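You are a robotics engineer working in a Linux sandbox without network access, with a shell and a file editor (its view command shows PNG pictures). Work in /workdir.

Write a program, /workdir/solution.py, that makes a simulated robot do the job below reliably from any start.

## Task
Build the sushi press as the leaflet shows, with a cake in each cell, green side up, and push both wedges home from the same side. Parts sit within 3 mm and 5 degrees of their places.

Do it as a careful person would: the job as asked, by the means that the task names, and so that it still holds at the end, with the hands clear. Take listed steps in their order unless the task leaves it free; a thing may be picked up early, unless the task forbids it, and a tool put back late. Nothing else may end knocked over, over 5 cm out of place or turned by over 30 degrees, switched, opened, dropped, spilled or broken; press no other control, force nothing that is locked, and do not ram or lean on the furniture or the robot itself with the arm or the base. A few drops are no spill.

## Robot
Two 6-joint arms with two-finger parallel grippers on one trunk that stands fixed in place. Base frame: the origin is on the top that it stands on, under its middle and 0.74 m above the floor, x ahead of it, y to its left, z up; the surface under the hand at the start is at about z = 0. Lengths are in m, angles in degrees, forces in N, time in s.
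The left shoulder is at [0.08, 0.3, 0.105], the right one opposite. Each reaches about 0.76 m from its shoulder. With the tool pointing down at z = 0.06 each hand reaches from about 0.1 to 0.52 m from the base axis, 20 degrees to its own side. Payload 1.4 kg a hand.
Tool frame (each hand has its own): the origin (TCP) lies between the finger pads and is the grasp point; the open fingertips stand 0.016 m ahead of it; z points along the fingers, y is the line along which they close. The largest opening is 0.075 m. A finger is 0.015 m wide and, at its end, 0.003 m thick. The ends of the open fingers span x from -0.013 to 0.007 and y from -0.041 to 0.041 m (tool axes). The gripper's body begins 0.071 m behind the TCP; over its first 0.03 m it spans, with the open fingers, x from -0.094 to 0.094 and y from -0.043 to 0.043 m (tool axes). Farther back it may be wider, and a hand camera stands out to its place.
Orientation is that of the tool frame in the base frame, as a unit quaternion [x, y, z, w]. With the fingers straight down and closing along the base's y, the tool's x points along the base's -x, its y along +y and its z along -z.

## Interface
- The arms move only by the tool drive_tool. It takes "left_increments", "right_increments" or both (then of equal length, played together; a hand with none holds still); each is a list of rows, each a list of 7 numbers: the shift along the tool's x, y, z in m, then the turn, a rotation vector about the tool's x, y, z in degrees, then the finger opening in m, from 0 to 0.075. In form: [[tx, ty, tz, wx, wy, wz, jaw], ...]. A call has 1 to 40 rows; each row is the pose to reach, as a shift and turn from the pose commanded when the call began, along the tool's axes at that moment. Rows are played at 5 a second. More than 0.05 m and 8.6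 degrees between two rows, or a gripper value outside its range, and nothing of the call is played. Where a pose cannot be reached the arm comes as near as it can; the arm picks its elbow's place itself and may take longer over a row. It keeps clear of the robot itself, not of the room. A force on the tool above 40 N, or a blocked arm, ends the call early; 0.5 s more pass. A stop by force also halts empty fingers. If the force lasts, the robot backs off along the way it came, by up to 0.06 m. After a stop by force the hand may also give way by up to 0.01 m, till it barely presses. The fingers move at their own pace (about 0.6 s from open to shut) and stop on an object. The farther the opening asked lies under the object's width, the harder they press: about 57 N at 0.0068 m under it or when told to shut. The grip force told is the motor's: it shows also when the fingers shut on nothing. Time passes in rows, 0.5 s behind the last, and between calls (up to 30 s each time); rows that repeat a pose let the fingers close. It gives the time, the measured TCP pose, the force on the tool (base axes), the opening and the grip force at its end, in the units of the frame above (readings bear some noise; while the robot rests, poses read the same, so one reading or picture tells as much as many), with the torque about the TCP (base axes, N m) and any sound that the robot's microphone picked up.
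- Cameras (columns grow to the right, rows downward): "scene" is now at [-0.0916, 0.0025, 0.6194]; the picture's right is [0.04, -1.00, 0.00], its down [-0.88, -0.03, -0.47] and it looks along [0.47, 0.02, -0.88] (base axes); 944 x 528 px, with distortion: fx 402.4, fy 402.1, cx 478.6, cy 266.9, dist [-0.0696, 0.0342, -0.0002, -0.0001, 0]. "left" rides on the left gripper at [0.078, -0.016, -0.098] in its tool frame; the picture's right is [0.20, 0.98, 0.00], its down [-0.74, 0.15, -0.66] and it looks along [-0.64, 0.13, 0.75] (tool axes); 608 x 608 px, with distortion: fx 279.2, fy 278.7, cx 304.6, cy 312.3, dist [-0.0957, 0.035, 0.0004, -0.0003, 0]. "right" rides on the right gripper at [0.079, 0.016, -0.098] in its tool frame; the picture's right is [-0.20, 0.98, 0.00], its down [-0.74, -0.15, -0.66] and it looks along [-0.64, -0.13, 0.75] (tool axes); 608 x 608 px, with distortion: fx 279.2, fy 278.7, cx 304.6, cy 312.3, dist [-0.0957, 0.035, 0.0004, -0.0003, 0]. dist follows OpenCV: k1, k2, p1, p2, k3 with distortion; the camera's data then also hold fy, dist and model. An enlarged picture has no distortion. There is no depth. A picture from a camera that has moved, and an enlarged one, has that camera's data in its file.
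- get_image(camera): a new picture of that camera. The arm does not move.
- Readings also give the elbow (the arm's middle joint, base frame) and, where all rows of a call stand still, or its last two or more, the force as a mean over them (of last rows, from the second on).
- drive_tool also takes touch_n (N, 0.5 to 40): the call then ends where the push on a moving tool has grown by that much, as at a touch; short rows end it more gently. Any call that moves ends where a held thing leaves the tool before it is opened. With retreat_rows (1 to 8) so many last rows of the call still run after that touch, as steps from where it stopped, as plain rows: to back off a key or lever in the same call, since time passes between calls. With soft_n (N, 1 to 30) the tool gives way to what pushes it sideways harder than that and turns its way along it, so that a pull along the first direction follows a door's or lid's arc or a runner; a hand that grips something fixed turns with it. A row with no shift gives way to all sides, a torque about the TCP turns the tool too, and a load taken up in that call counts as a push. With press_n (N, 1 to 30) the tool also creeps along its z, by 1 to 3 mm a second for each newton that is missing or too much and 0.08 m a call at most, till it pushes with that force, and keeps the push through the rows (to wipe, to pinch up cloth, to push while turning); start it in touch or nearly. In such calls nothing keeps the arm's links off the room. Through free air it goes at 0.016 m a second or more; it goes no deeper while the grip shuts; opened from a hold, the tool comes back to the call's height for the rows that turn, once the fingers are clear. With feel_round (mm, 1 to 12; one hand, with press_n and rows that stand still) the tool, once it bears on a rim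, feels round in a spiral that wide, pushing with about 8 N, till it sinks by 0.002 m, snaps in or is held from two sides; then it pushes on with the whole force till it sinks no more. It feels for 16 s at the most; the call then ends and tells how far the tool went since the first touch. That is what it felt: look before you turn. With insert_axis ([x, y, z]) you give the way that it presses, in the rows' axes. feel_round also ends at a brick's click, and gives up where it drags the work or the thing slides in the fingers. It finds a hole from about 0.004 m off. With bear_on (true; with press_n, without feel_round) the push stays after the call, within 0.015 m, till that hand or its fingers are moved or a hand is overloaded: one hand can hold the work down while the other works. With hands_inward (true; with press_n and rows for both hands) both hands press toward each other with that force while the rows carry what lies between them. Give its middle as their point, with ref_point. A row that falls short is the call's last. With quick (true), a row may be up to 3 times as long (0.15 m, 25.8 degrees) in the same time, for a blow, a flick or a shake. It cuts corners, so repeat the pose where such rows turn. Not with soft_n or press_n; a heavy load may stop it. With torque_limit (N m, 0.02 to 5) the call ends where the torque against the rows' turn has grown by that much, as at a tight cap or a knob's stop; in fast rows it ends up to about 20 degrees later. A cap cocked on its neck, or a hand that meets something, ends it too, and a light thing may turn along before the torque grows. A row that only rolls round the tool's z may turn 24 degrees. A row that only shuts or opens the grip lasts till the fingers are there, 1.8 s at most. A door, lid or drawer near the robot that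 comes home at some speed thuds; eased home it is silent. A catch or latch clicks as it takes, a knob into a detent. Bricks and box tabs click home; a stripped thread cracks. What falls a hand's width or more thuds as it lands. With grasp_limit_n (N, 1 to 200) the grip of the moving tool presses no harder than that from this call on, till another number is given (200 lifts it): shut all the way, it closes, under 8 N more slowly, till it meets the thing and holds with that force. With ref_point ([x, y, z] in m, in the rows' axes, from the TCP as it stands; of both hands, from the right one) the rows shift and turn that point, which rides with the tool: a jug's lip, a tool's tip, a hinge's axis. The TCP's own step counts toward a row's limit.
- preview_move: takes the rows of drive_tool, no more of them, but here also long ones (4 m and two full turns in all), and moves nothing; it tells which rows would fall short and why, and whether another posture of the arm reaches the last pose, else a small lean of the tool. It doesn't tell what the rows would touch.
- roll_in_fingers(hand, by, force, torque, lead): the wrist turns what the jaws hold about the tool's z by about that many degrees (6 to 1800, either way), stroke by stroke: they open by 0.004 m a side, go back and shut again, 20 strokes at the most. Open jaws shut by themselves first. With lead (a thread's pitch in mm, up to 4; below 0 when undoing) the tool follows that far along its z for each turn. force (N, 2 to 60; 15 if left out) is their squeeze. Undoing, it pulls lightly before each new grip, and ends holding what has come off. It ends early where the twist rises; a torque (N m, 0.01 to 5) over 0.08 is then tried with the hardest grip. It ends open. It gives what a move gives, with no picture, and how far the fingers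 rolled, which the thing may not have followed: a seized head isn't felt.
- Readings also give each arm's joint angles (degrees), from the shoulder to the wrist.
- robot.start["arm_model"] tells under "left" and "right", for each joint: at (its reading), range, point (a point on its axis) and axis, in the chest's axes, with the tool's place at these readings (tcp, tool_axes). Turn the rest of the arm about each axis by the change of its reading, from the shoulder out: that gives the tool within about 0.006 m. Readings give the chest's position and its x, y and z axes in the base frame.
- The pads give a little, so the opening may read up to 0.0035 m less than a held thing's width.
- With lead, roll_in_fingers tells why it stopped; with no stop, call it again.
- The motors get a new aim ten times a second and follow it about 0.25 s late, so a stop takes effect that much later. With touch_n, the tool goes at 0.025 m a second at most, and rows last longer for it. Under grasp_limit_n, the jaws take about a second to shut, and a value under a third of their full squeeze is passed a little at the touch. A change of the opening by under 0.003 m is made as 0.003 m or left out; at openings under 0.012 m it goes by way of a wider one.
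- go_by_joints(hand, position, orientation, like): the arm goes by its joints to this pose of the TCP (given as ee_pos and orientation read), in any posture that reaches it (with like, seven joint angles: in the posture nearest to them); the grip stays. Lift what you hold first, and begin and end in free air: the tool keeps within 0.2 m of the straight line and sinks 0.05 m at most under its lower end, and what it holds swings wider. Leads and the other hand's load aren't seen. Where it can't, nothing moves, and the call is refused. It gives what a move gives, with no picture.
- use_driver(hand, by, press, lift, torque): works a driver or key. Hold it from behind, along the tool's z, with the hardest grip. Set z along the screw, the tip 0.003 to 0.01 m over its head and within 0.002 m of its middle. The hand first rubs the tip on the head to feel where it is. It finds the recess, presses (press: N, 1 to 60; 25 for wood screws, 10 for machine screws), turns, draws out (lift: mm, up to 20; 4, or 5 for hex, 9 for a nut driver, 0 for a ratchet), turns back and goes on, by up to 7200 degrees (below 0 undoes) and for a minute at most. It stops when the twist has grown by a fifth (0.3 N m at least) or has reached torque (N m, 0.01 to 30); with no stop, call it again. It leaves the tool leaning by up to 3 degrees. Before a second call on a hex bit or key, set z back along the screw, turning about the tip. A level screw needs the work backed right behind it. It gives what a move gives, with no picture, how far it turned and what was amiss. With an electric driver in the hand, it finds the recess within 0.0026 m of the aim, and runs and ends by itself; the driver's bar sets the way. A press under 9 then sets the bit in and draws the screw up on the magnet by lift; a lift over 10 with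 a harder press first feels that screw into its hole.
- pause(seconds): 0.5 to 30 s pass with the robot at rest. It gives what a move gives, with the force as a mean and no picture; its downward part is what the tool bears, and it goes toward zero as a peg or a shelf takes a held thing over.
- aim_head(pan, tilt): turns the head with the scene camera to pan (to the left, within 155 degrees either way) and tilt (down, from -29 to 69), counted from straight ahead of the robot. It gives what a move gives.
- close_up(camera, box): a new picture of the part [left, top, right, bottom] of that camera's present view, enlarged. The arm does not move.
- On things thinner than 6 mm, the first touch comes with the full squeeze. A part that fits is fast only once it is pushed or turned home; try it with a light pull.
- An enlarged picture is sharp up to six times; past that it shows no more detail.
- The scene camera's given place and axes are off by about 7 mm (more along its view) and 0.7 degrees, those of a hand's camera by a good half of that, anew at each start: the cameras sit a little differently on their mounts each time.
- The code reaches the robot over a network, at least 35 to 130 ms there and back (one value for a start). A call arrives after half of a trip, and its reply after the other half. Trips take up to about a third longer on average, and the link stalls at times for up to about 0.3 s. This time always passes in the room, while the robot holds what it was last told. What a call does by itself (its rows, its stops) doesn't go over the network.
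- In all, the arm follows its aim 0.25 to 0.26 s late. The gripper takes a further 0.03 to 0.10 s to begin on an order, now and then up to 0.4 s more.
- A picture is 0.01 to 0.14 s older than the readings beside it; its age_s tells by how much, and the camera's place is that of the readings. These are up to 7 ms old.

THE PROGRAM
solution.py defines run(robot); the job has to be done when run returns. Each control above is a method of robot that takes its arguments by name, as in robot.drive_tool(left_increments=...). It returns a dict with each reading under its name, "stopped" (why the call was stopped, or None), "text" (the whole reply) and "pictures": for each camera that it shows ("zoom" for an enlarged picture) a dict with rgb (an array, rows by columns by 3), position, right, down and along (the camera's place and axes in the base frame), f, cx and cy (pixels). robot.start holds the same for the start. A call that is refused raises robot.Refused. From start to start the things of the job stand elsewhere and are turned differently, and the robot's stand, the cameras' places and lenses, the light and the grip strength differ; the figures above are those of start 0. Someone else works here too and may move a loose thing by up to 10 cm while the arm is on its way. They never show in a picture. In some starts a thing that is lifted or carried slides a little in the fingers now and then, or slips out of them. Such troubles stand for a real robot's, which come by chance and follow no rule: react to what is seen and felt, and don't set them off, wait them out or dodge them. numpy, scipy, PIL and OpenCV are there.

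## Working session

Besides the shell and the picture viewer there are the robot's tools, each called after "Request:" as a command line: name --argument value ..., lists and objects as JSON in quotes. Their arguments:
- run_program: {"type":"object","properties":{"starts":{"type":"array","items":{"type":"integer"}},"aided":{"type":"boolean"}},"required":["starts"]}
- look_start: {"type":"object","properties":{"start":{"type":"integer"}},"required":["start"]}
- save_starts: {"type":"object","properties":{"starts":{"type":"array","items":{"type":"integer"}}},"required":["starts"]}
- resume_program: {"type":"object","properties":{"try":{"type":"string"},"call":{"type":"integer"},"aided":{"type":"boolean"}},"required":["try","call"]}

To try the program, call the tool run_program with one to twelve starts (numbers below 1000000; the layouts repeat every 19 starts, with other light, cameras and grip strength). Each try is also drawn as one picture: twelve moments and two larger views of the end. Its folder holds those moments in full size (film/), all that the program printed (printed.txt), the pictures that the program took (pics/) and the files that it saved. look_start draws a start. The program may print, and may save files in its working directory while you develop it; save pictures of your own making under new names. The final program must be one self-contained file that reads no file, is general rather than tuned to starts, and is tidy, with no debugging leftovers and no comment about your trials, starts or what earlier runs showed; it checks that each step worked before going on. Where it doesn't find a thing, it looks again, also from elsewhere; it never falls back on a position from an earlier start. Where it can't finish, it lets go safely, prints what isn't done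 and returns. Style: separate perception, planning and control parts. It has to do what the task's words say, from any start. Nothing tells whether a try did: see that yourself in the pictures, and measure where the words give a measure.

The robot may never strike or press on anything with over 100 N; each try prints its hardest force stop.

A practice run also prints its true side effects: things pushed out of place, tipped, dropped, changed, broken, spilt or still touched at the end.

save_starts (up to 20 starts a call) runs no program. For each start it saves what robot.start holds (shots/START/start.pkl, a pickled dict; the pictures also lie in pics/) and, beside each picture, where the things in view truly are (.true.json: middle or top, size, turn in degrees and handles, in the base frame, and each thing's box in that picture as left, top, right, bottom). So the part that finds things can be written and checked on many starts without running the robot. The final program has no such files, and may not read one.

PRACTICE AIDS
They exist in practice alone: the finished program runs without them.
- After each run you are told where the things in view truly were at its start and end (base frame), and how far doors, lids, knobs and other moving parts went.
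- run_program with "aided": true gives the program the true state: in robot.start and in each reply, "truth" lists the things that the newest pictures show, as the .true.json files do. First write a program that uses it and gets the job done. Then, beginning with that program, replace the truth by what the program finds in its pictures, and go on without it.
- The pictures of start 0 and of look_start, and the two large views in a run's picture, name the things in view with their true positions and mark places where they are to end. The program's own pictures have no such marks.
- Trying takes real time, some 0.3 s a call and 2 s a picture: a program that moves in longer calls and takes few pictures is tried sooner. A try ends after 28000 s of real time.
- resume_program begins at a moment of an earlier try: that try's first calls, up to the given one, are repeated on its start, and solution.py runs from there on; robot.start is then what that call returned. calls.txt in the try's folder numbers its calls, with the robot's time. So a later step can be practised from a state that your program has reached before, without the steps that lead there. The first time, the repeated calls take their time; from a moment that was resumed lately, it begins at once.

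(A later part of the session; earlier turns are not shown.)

```bash
cd /workdir && wc -l src/*.py && cat src/70_job.py
```

```text
    96 src/10_geometry.py
   131 src/20_solids.py
    43 src/22_robot_shapes.py
   108 src/24_shapes.py
   398 src/30_vision.py
   209 src/32_search.py
   110 src/34_world.py
   131 src/40_kinematics.py
   194 src/50_space.py
    97 src/52_grips.py
   283 src/54_routes.py
   175 src/60_arms.py
   269 src/62_eyes.py
   378 src/70_job.py
  2622 total

# ======================================================================================
# Control: the job
# ======================================================================================
FOLDED = np.array([0, 0, 0, 70, 0, 0]) * DEG
SQUEEZE, TRIM_SQUEEZE, SOFT_SQUEEZE = 40.0, 15.0, 2.0
GROPING = (0, 0, 2.5, -2.5, 5, -5)
MOVES_PER_SLOT, TRIMS = 10, 6


class Job:
    """Builds the press slot by slot, and looks after each step whether it worked."""

    def __init__(self, robot):
        self.rig, self.world = Rig(robot), World()
        self.arms = {side: Arm(self.rig, side) for side in SIDES}
        self.calibrations = {side: arm.calibration for side, arm in self.arms.items()}
        self.eyes = Eyes(self.rig, self.arms, self.world)

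    # ---------------------------------------------------------------- getting about
    def mover(self, arm):
        others = [node for other in self.arms.values() if other is not arm for node in other.nodes()]
        return arm.mover(Space(self.world.obstacles(without=arm.held) + others))

    def travel(self, arm, q):
        margins = (10 * MM, 5 * MM) if arm.calibrated else (24 * MM, 14 * MM)
        path = self.mover(arm).path(arm.q, q, margins)
        if path is None:
            raise Trouble(f'no free way for the {arm.side} arm')
        arm.follow(path)

    def park(self, arm):
        if travel(arm.q, PARKED[arm.side]) > 30 * MM:
            self.travel(arm, PARKED[arm.side])

    def use(self, side):
        """Gets the other arm out of the way and this one ready."""
        arm = self.arms[side]
        for other in self.arms.values():
            if other is not arm:
                self.park(other)
        if not arm.calibrated:
            self.calibrate(arm)
        return arm

    def calibrate(self, arm):
        """Looks at the press from postures that tell most about where the arm truly is."""
        base, good = self.world.base, 0
        arm.set_jaw(WIDEST)
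        postures = self.mover(arm).viewpoints(base.T[:3, 3] + 0.04 * Z, (0.2, 0.32), [], 60)
        while good < 5:
            if len(postures) < 8 - good:
                raise Trouble(f'the {arm.side} camera does not make out the press')
            gains = [np.linalg.slogdet(arm.calibration.expected_camera(q)[1])[1] - 2 * travel(arm.q, q) for q in postures]
            self.travel(arm, postures.pop(int(np.argmax(gains))))
            view = self.eyes.hand_view(arm, base.corners() if good > 1 else None, 10 * MM)
            good += self.eyes.fit_press(arm, [view])
        arm.calibrated = True

    # ---------------------------------------------------------------- finding things
    def prepare(self):
        for arm in self.arms.values():
            arm.follow([arm.q, FOLDED, PARKED[arm.side]])
        pan = self.rig.readings['head pan, tilt'][0]
        for change in (0, 15, -15, 35, -35):
            self.eyes.aim_head(pan + change)
            wide = self.eyes.find_base()
            if wide:
                self.sweep(self.eyes.survey(wide))
                return
        raise Trouble('the base of the press is not to be seen')

    def survey(self, kind):
        for arm in self.arms.values():
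            self.park(arm)
        self.sweep(self.eyes.survey(), kind)

    def sweep(self, wide, needed=None):
        """Searches with the hands' cameras for missing parts where the scene camera could not see; for a needed kind, everywhere."""
        grid = np.stack(np.meshgrid(*[np.arange(*span, 0.02) for span in self.world.zone()], [0.02], indexing='ij'), -1)[:, :, 0]
        spots = grid.reshape(-1, 3)
        weights = np.where(wide.inside(wide.project(spots), 10) & wide.unhidden(spots, self.world.bodies), 1.0, 8.0)
        weights[(spots[:, 0] < 0.04) | ~in_sight(spots.mean(0) + 100 * Z, spots, self.world.obstacles()[1:], 0.0)] = 0.0
        if self.world.lost_at is not None:
            weights *= 1 + 30 * (np.linalg.norm((spots - self.world.lost_at)[:, :2], axis=1) < 0.06)
        for _ in range(14):
            urgent = needed and self.lacks(needed)
            if not self.world.missing(RESTS) or self.holder() or not (urgent or (weights > 1).sum() > 12):
                return
            target = spots[(ndimage.gaussian_filter(weights.reshape(grid.shape[:2]), 3).ravel() * (weights > 0)).argmax()]
            weights[np.linalg.norm(spots - target, axis=1) < 0.05] = 0.0
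            arm = self.use('left' if target[1] > 0 else 'right')
            if self.turn_camera_to(arm, target):
                view = self.eyes.search_missing(arm)
                near = np.linalg.norm(spots - arm.camera.T[:3, 3], axis=1) < 0.42
                weights[near & view.inside(view.project(spots), 50) & view.unhidden(spots, self.world.bodies)] = 0.0

    def lacks(self, kind):
        """Whether no part of that kind is known to lie about, or one of them has been lost."""
        lost = self.world.lost_at is not None and self.world.missing([kind])
        return bool(lost) or not any(body.kind == kind for body in self.world.loose())

    def turn_camera_to(self, arm, target, without=None):
        """Takes the hand to a new place from which its camera sees a point; False if there is none."""
        self.back_off(arm)
        arm.set_jaw(WIDEST)
        postures = self.mover(arm).viewpoints(target, (0.17, 0.3), self.world.obstacles(without)[1:], 12)
        postures = [q for q in postures if travel(arm.q, q) > 60 * MM]
        if postures:
            self.travel(arm, min(postures, key=lambda q: travel(arm.q, q)))
        return bool(postures)

    # ---------------------------------------------------------------- taking a part
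    def pick(self, slot):
        choice = choose_part(self.world, self.calibrations, slot)
        if choice is None:
            raise Trouble(f'no {slot.kind} can be taken')
        router, visit = choice
        arm, body = self.use(visit.side), router.body
        self.hover(arm, visit.T, visit)
        if not self.eyes.fit_loose(arm, body):
            self.eyes.find_again(arm, body)
            return
        if body.kind != 'wedge' and slot.holds(self.world.base, body):
            self.world.seat(slot, body)
            return
        planned, visit = visit, router.take(arm.side, visit.grip, body.T)
        if visit is None or np.greater(distance(visit.T, planned.T), (9 * MM, 12 * DEG)).any():
            return
        self.grasp(arm, body, visit)

    def back_off(self, arm):
        way = self.mover(arm).way_out(arm.q, 20 * MM)
        if way:
            arm.follow(way)

    def grasp(self, arm, body, visit):
        grip = visit.grip
        arm.jaw = visit.jaw
        body.failed_grips += (grip.T,)
        arm.slide(moved(visit.T, visit.away))
        arm.feel_to(moved(visit.T, 4 * MM * unit(visit.away)), LIGHT_TOUCH)
        if arm.feel_to(visit.T, LIGHT_TOUCH) > 3 * MM:
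            arm.slide(moved(visit.T, visit.away))
            raise Trouble(f'the fingers met something on their way to the {body.kind}')
        arm.set_jaw(0.0, grasp_limit_n=SOFT_SQUEEZE if body.kind == 'cake' else SQUEEZE)
        if not least_width(body.kind, grip.width) < arm.width() < grip.width + 3 * MM:
            arm.set_jaw(max(visit.jaw, min(arm.width() + 6 * MM, WIDEST)))
            arm.slide(moved(visit.T, visit.away))
            raise Trouble(f'the fingers did not close on the {body.kind} as they should')
        arm.take_hold(body, grip)
        height = body.middle()[2]
        arm.slide(moved(arm.tool(), FIRST_LIFT * Z))
        seen = self.eyes.fit_held(arm, [self.eyes.hand_view(arm, body.corners(), 10 * MM)])
        if body.middle()[2] < height + FIRST_LIFT / 2:
            self.release(arm, visit)
            raise Trouble(f'the {body.kind} did not come up with the fingers')
        body.failed_grips = body.failed_grips[:-1]
        if seen and body.kind != 'cake' and not grip.askew.any():
            self.eyes.learn_from_grip(arm, grip)

    # ---------------------------------------------------------------- putting it down
    def put(self, arm, slot):
        if not self.eyes.check_press():
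            raise Trouble('the press is not where it was')
        router = Router(self.world, self.calibrations, arm.held, slot)
        visit = router.next_visit(arm.side, arm.grip())
        if visit is None:
            raise Trouble(f'no place for the {arm.held.kind} as it is held')
        if visit.drop is None:
            self.set_down(arm, visit)
        else:
            self.insert(arm, slot, router, visit)

    def carry_to(self, arm, part):
        self.travel(arm, arm.calibration.joints(part @ arm.grip().T))

    def look_at_held(self, arm, *points):
        """Fits the held part anew and gives the hand's view. The bar's ends show only in the scene camera."""
        views = [self.eyes.hand_view(arm, np.vstack([arm.held.corners(), *points]), 15 * MM)]
        if arm.held.kind == 'bar':
            views.append(self.eyes.scene_view(arm.held.corners(), 15 * MM))
        self.eyes.fit_held(arm, views)
        return views[0]

    def release(self, arm, visit):
        arm.let_go(visit.jaw)
        if arm.slide(moved(arm.tool(), visit.away)):
            raise Trouble('the opened hand is caught')

    def set_down(self, arm, visit):
        body = arm.held
        self.carry_to(arm, moved(visit.part, 25 * MM * Z))
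        self.look_at_held(arm)
        arm.slide(moved(visit.part, 12 * MM * Z) @ arm.grip().T)
        arm.feel_to(moved(visit.part, -3 * MM * Z) @ arm.grip().T, LIGHT_TOUCH)
        self.release(arm, visit)
        body.T = self.world.ground().resting_prior(body, 1, 1).mean
        body.rested += (body.T,)

    def insert(self, arm, slot, router, visit):
        body, base = arm.held, self.world.base
        home = inverse(base.T) @ moved(visit.part, -visit.drop * router.way)

        def part_at(out):
            return base.T @ moved(home, out * slot.way)
        self.carry_to(arm, part_at(slot.clear))
        self.align(arm, part_at(slot.clear), part_at(0))
        visit = router.seat(arm.side, arm.grip())
        if visit is None or distance(visit.part, part_at(0))[1] > 1:
            return
        mouth = slot.entry + 5 * MM
        if slot.clear > mouth + 10 * MM:
            arm.feel_to(part_at(mouth) @ arm.grip().T, LIGHT_TOUCH)
            self.align(arm, part_at(mouth), part_at(0))
        for attempt, aside in enumerate(GROPING):
            unsure = aside * (0.6 if body.kind == 'wedge' else 1) * MM * unit(np.cross(arm.tool()[:3, 1], router.way))
            if attempt:
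                arm.slide(part_at(mouth) @ arm.grip().T)
                self.eyes.check_press()
                self.align(arm, moved(part_at(mouth), unsure), part_at(0))
            if body.kind == 'wedge':
                entered = self.thread(arm, moved(part_at(slot.entry - 8 * MM), unsure), part_at(0))
            else:
                entered = self.lower(arm, moved(part_at(visit.drop), unsure), not visit.drop)
            if body.kind == 'cake' and self.has_slid(arm):
                print(f'The {slot.name} has slid in the fingers.')
                break
            if entered:
                self.release(arm, visit)
                self.world.seat(slot, body)
                slot.visit = visit
                self.confirm(arm, slot)
                return
            print(f'The {slot.name} stuck short of its place.')
        arm.slide(moved(arm.tool(), (part_at(slot.clear) - body.T)[:3, 3]))

    def lower(self, arm, part, to_rest):
        """Lowers the held part to a pose, and a little beyond if it is to come to rest there; False if it sticks."""
        beyond = 1.5 * MM * to_rest
        force = LIGHT_TOUCH if arm.held.kind in ('cake', 'lid') else FIRM_TOUCH
        arm.feel_to(moved(part, -beyond * Z) @ arm.grip().T, force)
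        return arm.held.T[2, 3] - part[2, 3] < 2.5 * MM

    def thread(self, arm, begun, home):
        """Puts a wedge's tip into its post and pushes it on; False if the tip missed. The light press yields to a miss unfelt."""
        arm.feel_to(begun @ arm.grip().T, LIGHT_TOUCH)
        seen = self.eyes.fit_pushed_press(arm, self.look_at_held(arm, apply(home, arm.held.shape.corners)))
        if not seen or (inverse(arm.held.T) @ begun)[1, 3] > 4.5 * MM:
            return False
        arm.feel_to(home @ arm.grip().T, LIGHT_TOUCH)
        arm.nudge(home @ arm.grip().T, home[:3, 1])
        return True

    def has_slid(self, arm):
        before = arm.held.corners()
        self.look_at_held(arm)
        return np.linalg.norm(arm.held.corners() - before, axis=1).max() > 4 * MM

    def align(self, arm, part, home):
        """Brings the held part to a pose by the press, as the hand's camera sees them both."""
        corners = arm.held.shape.corners
        for _ in range(4):
            view = self.look_at_held(arm, apply(home, corners))
            if not self.eyes.fit_press(arm, [view]) and not self.eyes.fit_press(arm, [self.eyes.hand_view(arm)]):
                raise Trouble('the press does not show where it should')
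            error = np.linalg.norm(arm.held.corners() - apply(part, corners), axis=1).max()
            if error > 0.6 * MM:
                arm.feel_to(part @ arm.grip().T, FIRM_TOUCH)
            if error < 2.5 * MM:
                return

    def inspect(self, arm, slot):
        """Fits a part that was let go in its slot, if need be also from elsewhere; False if it doesn't show."""
        body, seen = slot.body, False
        for attempt in range(3):
            self.world.seat(slot, body)
            if not attempt or self.turn_camera_to(arm, body.middle() + body.shape.centre[2] * Z, body):
                seen = self.eyes.fit_seated(arm, slot, slot.visit.drop)
            if seen and (attempt or body.kind == 'wedge' or slot.holds(self.world.base, body)):
                break
        return seen

    def confirm(self, arm, slot):
        """Looks whether the part sits in its place; if not, it counts as loose again."""
        body, seen = slot.body, self.inspect(arm, slot)
        for _ in range(TRIMS if body.kind == 'wedge' else 0):
            if seen and not slot.holds(self.world.base, body):
                self.trim(arm, slot)
                seen = self.inspect(arm, slot)
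        if seen and slot.holds(self.world.base, body):
            self.world.seat(slot, body)
            return
        print(f'The {slot.name} does not sit in its place.')
        slot.body = None
        body.ride_on(None)
        if not seen:
            self.world.forget(body)

    def trim(self, arm, slot):
        """Takes a wedge that is in its post by the head again, and moves it to its depth."""
        body, visit = slot.body, slot.visit
        taking, home = body.T @ visit.grip.T, slot.pose_for(self.world.base, body)
        self.hover(arm, taking, visit)
        arm.feel_to(taking, LIGHT_TOUCH)
        arm.set_jaw(0.0, grasp_limit_n=TRIM_SQUEEZE)
        depth = (inverse(home) @ body.T)[1, 3]
        level = turn(X, -rotation_vector((inverse(home) @ body.T)[:3, :3])[0])
        arm.nudge(home @ level @ shift(y=-depth) @ inverse(home) @ arm.tool(), home[:3, 1])
        arm.set_jaw(visit.jaw)
        arm.slide(moved(arm.tool(), visit.away))
        self.eyes.check_press()

    def hover(self, arm, T, visit):
        """Brings the hand, opened as for the visit, to where it would set out for a pose."""
        if abs(arm.jaw - visit.jaw) > 1 * MM:
            self.back_off(arm)
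            arm.set_jaw(visit.jaw)
        if distance(arm.tool(), moved(T, visit.away))[0] > 20 * MM or distance(arm.tool(), T)[1] > 10 * DEG:
            self.travel(arm, arm.calibration.joints(moved(T, visit.away)))
        else:
            arm.slide(moved(T, visit.away))

    # ---------------------------------------------------------------- the whole
    def holder(self):
        return next((arm for arm in self.arms.values() if arm.held), None)

    def recover(self, slot):
        """Finds out anew where things are after something went wrong."""
        for arm in self.arms.values():
            if arm.has_lost_hold():
                body = arm.part_with()
                self.back_off(arm)
                arm.set_jaw(WIDEST)
                self.eyes.find_again(arm, body)
        self.survey(slot.kind)
        if not self.holder() and self.lacks(slot.kind):
            raise Trouble(f'a {slot.kind} is not to be found')

    def fill(self, slot):
        troubled = False
        for _ in range(MOVES_PER_SLOT):
            try:
                if troubled or (not self.holder() and self.lacks(slot.kind)):
                    self.recover(slot)
                troubled = False
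                if self.holder():
                    self.put(self.holder(), slot)
                else:
                    self.pick(slot)
            except Trouble as trouble:
                print(f'{slot.name}: {trouble}.')
                troubled = True
            if slot.body:
                self.world.lost_at = None
                return True
        return False

    def build(self):
        self.prepare()
        for slot in self.world.slots:
            if not slot.body and not self.fill(slot):
                return

    def leave(self):
        for arm in self.arms.values():
            self.park(arm)


def run(robot):
    job = Job(robot)
    try:
        job.build()
        job.leave()
    except Trouble as trouble:
        print(f'Giving up: {trouble}.')
    undone = [slot.name for slot in job.world.slots if not slot.body]
    print('Not in place: ' + ', '.join(undone) + '.' if undone else 'The press is built.')
```

```bash
cd /workdir && cat dev/tail.py && cat dev/patch.py && cat dev/wedge.py && cat mk.sh
```

```text
# ---------------- dev harness ----------------
import pickle,time,traceback,sys,os
np.set_printoptions(precision=1,suppress=True,linewidth=200)
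_log=open('dev.txt','w'); _t0=time.time(); _n=[0]; _job=[None]; _truth=[[]]; _pic=[0]
_NAMES={'sushi press base':'base','long mould wall':'long wall','thick end wall':'end wall','thin divider':'divider','knotweed sushi cake':'cake','pressing lid':'lid','cross bar':'bar','wedge':'wedge','sushi mould board':'mould board','sushi cake board':'cake board'}
def L(*a):
    print('%4.0f %4.0f #%d'%(time.time()-_t0,_job[0].rig.readings.get('time_s',0) if _job[0] else 0,_n[0]),*a,file=_log,flush=True)
def _tw(T): return to_twist(T)/np.r_[[MM]*3,[DEG]*3]
class _Robot:
    def __init__(s,r):
        s.r=r; s.start=r.start; s.Refused=r.Refused; s.f=None if os.environ.get('REPLAY') else open('calls.pkl','wb'); s.save('start',{},r.start); _truth[0]=r.start.get('truth',[])
    def save(s,name,kw,rep):
        if s.f is None: return
        rep=dict(rep); rep['pictures']={k:dict(p,rgb=cv2.imencode('.png',np.ascontiguousarray(p['rgb']),[cv2.IMWRITE_PNG_COMPRESSION,1])[1]) for k,p in (rep.get('pictures') or {}).items()}
        pickle.dump((name,kw,rep),s.f); s.f.flush()
    def __getattr__(s,name):
        def f(**kw):
            rep=getattr(s.r,name)(**kw); _n[0]+=1; s.save(name,kw,rep)
            if rep.get('truth'): _truth[0]=rep['truth']
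            if name=='drive_tool':
                side='left' if 'left_increments' in kw else 'right'
                snd=[l for l in rep.get('text','').split('\n') if 'sound' in l.lower() or 'heard' in l.lower()]
                if rep['stopped'] or snd or 'touch_n' in kw or 'short' in rep.get('text',''): L('      drive',side,len(kw[side+'_increments']),np.array(kw[side+'_increments'][-1][:3])/MM,{k:v for k,v in kw.items() if 'incr' not in k},'F',np.array(rep[side+'_contact_force']),'w %.1f'%(rep[side+'_gripper_width']/MM),(rep['stopped'] or '')[:70],snd or '','SHORT' if 'short' in rep.get('text','') else '')
            return rep
        return f
def _err(b):
    ts=[t for t in _truth[0] if _NAMES.get(t['name'])==b.kind]
    if not ts: return ''
    t=min(ts,key=lambda t:np.linalg.norm(b.middle()-t['centre']))
    return 'err %s yaw %.0f/%.0f tilt %.0f/%.0f'%((b.middle()-t['centre'])/MM,math.atan2(b.T[1,0],b.T[0,0])/DEG,t['yaw'],math.acos(min(1,b.T[2,2]))/DEG,t['tilt'])
def _true_off(slot,w):
    ts=[t for t in _truth[0] if _NAMES.get(t['name'])==slot.kind]; bs=[t for t in _truth[0] if t['name']=='sushi press base']
    if not ts or not bs: return ''
    c=np.array(bs[0]['centre'])*(1,1,0); B=max((pose(c)@turn(Z,bs[0]['yaw']*DEG+k) for k in (0,math.pi)),key=lambda T:T[0,1])
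    o=min((apply(inverse(B),t['centre'])-apply(slot.local,SHAPES[slot.kind].centre) for t in ts),key=np.linalg.norm)
    return 'TRUE %s'%(o/MM)
def _draw(views,bodies,tag):
    for view in views:
        im=np.ascontiguousarray((255*(view.rgb[...,::-1]/255)**.75).astype(np.uint8))
        for b in bodies:
            if not view.shows(b): continue
            t=Trace(view,b,_job[0].world.bodies,most=500)
            for u in view.project(apply(b.T,t.points)): cv2.circle(im,tuple(np.round(u*16).astype(int)),12,(255,0,0) if b.carrier is not view.camera else (0,0,255),-1,cv2.LINE_AA,4)
        cv2.putText(im,'%d %s'%(_n[0],tag),(4,16),0,.55,(0,255,255),2)
        os.makedirs('ov',exist_ok=True); _pic[0]+=1; cv2.imwrite('ov/%03d_%03d_%s.jpg'%(_n[0],_pic[0],tag),im)
def _wrap(cls,name,after=None,before=None):
    f=getattr(cls,name)
    def g(s,*a,**k):
        c=before(s,*a,**k) if before else None
        r=f(s,*a,**k)
        if after: after(s,r,c,*a,**k)
        return r
    setattr(cls,name,g)
_last=[None]; _views=[]
_locate=locate
def locate(*a,**k):
    r=_locate(*a,**k); _last[0]='%.2f/%d'%r[:2]; return r
_wrap(Eyes,'hand_view',lambda s,r,c,*a,**k:_views.append(r) or _views.__delitem__(slice(0,-5)))
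_wrap(Eyes,'scene_view',lambda s,r,c,*a,**k:_views.append(r) or _views.__delitem__(slice(0,-5)))
def _a(s,r,c,arm,views,without=None):
    L('    press',arm.side,r,_last[0],'cam moved',_tw(inverse(c)@arm.camera.T),'mount',arm.calibration.state[12:15]/MM,'sd',np.sqrt(np.diag(arm.calibration.covariance)[12:15])/MM)
    if without is None: _draw(views,s.world.bodies,'press')
_wrap(Eyes,'fit_press',_a,lambda s,arm,*a,**k:arm.camera.T)
def _a(s,r,c,arm,views):
    P=inverse(arm.tool()@PAD); L('    held',r,_last[0],'moved',_tw(P@arm.held.T@inverse(P@c)),'w %.1f'%(arm.width()/MM),_err(arm.held))
    _draw(views if sys._getframe(2).f_code.co_name!='look_at_held' or not r else views[1:],[arm.held],'held')
_wrap(Eyes,'fit_held',_a,lambda s,arm,view:arm.held.T)
def _a(s,r,c,arm,body):
    L('    loose',body.kind,r,_last[0],'moved',_tw(inverse(c[0])@body.T),'cam',_tw(inverse(c[1])@arm.camera.T),_err(body)); _draw(_views[-1:],s.world.bodies,'loose')
_wrap(Eyes,'fit_loose',_a,lambda s,arm,body:(body.T,arm.camera.T))
def _a(s,r,c,arm,slot,fall):
    o,a=slot.offset(s.world.base,slot.body); L('    seated',r,_last[0],o/MM,_true_off(slot,s.world),'%.1f deg'%(a/DEG),_err(slot.body)); _draw(_views[-1:],s.world.bodies,'seated')
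_wrap(Eyes,'fit_seated',_a)
_wrap(Eyes,'fit_pushed_press',lambda s,r,c,arm,view:(L('    pushed',r,_last[0],'wedge by',(arm.held.middle()-c)/MM),_draw([view],s.world.bodies,'pushed')),lambda s,arm,view:arm.held.middle())
_wrap(Arm,'nudge',lambda s,r,c,T,d:L('    nudge calls',_n[0]-c,(s.tool()[:3,3]-T[:3,3])/MM),lambda s,*a:_n[0])
_wrap(Eyes,'check_press',lambda s,r,c,*a:L('    check',r,_last[0],_tw(inverse(c)@s.world.base.T)),lambda s,*a:s.world.base.T)
def _a(s,r,c,*a):
    L('  survey: missing',s.world.missing(COUNTS),'cam',_tw(inverse(s.scene_prior.mean)@s.scene.T))
    for b in s.world.bodies: L('      %-11s q%.2f'%(b.kind,b.quality),b.middle()/MM,'tilt %.0f'%(math.acos(min(1,b.T[2,2]))/DEG),_err(b))
    _draw(_views[-5:],s.world.bodies,'survey')
_wrap(Eyes,'survey',_a)
_wrap(Eyes,'search_missing',lambda s,r,c,arm:(L('    sweep missing',s.world.missing(RESTS)),_draw([r],s.world.bodies,'sweep')))
_wrap(Eyes,'find_again',lambda s,r,c,arm,b:(L('    find again',b in s.world.bodies,b.middle()/MM,_err(b)),_draw(_views[-1:],s.world.bodies,'again')))
def _v(v): return v and '%s w%.0f tilt %.0f %s jaw %.0f g%.1f c%.1f drop %s at %s'%(v.side,v.grip.width/MM,math.acos(min(1,-v.T[2,2]))/DEG,'cam-low' if v.T[2,0]<-.1 else 'cam-high' if v.T[2,0]>.1 else '',v.jaw/MM,getattr(v.grip,'cost',0),v.cost,v.drop,v.T[:3,3]/MM)
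_choose=choose_part
def choose_part(w,c,slot):
    r=_choose(w,c,slot); L('PICK',slot.name,r and _v(r[1]),r and (r[1].grip.askew/DEG if r[1].grip.askew.any() else '')); return r
_wrap(Router,'next_visit',lambda s,r,c,*a:L('PUT',_v(r)))
_wrap(Arm,'feel_to',lambda s,r,c,T,f:L('    feel_to left %.1f'%(r/MM),(s.tool()[:3,3]-T[:3,3])/MM,'%.1f deg'%(distance(s.tool(),T)[1]/DEG)))
_wrap(Arm,'set_jaw',lambda s,r,c,jaw,**k:k and L('    shut',k,'w %.1f'%(s.width()/MM),'N',s.rig.readings[s.side+'_gripper_force']))
_wrap(Job,'__init__',lambda s,r,c,*a:_job.__setitem__(0,s))
import io
class _P(pickle.Pickler):
    def persistent_id(s,o):
        if isinstance(o,Shape): return next((k for k,v in SHAPES.items() if v is o),'cake')
        if isinstance(o,_Robot): return '@robot'
        if isinstance(o,type) and globals().get(o.__name__) is o: return '@'+o.__name__
        if isinstance(o,np.ndarray) and o.dtype==np.uint8 and o.ndim==3: return ('rgb',o.shape)
def _unsnap(data,robot):
    class U(pickle.Unpickler):
        def persistent_load(s,k):
            return np.broadcast_to(np.uint8(0),k[1]) if isinstance(k,tuple) else robot if k=='@robot' else globals()[k[1:]] if k[0]=='@' else SHAPES[k]
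    return U(io.BytesIO(data)).load()
def _snap(tag,*extra):
    b=io.BytesIO(); _P(b).dump((_job[0],extra,_truth[0]))
    with open('snaps.pkl','ab') as f: pickle.dump((_n[0],tag,b.getvalue()),f)
def _snaps(d):
    f=open(d+'/snaps.pkl','rb'); out=[]
    while True:
        try: out.append(pickle.load(f))
        except EOFError: return out
_SNAP=[True]
for _name in ('fit_loose','find_again','fit_seated','fit_held','fit_press'):
    _wrap(Eyes,_name,None,lambda s,arm,*a,_name=_name,**k:_SNAP[0] and _snap(_name,arm,*[x for x in a if not isinstance(x,(View,list))]))
for _name in ('pick','put'):
    _wrap(Job,_name,None,lambda s,*a,_name=_name:_SNAP[0] and _snap(_name,*a))
_print=print
def print(*a,**k):
    _print(*a,**k)
    if not k: L('!!',*a)
_run=run; _Job=Job
def run(robot):
    global Job
    robot=_Robot(robot)
    if robot.start['time_s']>0:
        d,n=open('/workdir/dev/resume.txt').read().split(); _n[0]=int(n)
        job,extra,_=_unsnap([x for x in _snaps(d) if x[0]==int(n)][-1][2],robot); _job[0]=job
        Job.__new__=lambda c,*a:job; Job.__init__=lambda s,r:None; Job.prepare=lambda s:None
        if os.path.exists('/workdir/dev/patch.py'): 
            g=dict(globals(),job=job,extra=extra); exec(open('/workdir/dev/patch.py').read(),g)
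            if g.get('STOP'): return
    try: _run(robot)
    except Exception: print(traceback.format_exc()[-1500:])
    L('end')
for s,t in zip(job.world.slots,leaflet_slots()):
    b=s.body; s.__dict__.update(t.__dict__); s.body=b
w=job.world; base=w.base
def tr():
    job.eyes.scene_view(base.corners())
    t={}
    for x in _truth[0]:
        if x['name'] in('wedge','cross bar','sushi press base','pressing lid'): t.setdefault(x['name'][:5],[]).append((np.round(np.array(x['centre'])*1000).astype(int).tolist(),x['yaw'],x['tilt']))
    return t
for side,slot in (('right',w.slots[-1]),('left',w.slots[-2])):
    arm=job.arms[side]
    job.back_off(arm); arm=job.use(side); job.back_off(arm)
    lean=12*DEG; zt=np.array([0,math.sin(lean),-math.cos(lean)]); yt=np.array([0,math.cos(lean),math.sin(lean)])
    px=slot.local[0,3]
    def tool(jaw,sign,gap=0):
        tip=np.array([px,8*MM,126.5*MM])+yt*(1.7*MM+gap)
        return base.T@frame(tip-yt*jaw/2-8*MM*zt,zt,sign*yt)@OFF_PAD
    sign=min((1,-1),key=lambda s:strain(arm.calibration,tool(50*MM,s)[None],30*MM*Z)[0])
    arm.set_jaw(64*MM)
    T=tool(64*MM,sign,5*MM)
    job.travel(arm,arm.calibration.joints(moved(T,30*MM*Z)))
    job.eyes.fit_press(arm,[job.eyes.hand_view(arm,base.corners())])
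    arm.slide(moved(T,30*MM*Z)); arm.slide(T)
    job.eyes.fit_press(arm,[job.eyes.hand_view(arm,slot.body.corners(),30*MM)])
    arm.slide(tool(64*MM,sign))
    L('START',side,tr())
    for jaw in (56,52,49,46,43,40,37,34):
        arm.jaw=jaw*MM; arm.slide(tool(max(arm.width()-3*MM,jaw*MM),sign),grasp_limit_n=25); arm.drive([arm.command]*2)
        r=job.rig.readings
        L('JAW',jaw,'w %.1f N %.1f'%(arm.width()/MM,r[side+'_gripper_force']),'F',np.array(r[side+'_contact_force']),tr())
        if jaw in(46,34): job.eyes.fit_press(arm,[job.eyes.hand_view(arm,slot.body.corners(),30*MM)])
    arm.jaw=56*MM; arm.slide(tool(56*MM,sign,3*MM)); arm.set_jaw(56*MM); arm.slide(moved(arm.tool(),30*MM*Z))
    job.eyes.fit_seated(arm,slot,0); w.seat(slot,slot.body)
    L('END',tr())
job.leave()
job.rig.call('pause',seconds=30); L('LATER',tr())
STOP=True
#!/bin/bash
cat "$@" > /workdir/solution.py
```

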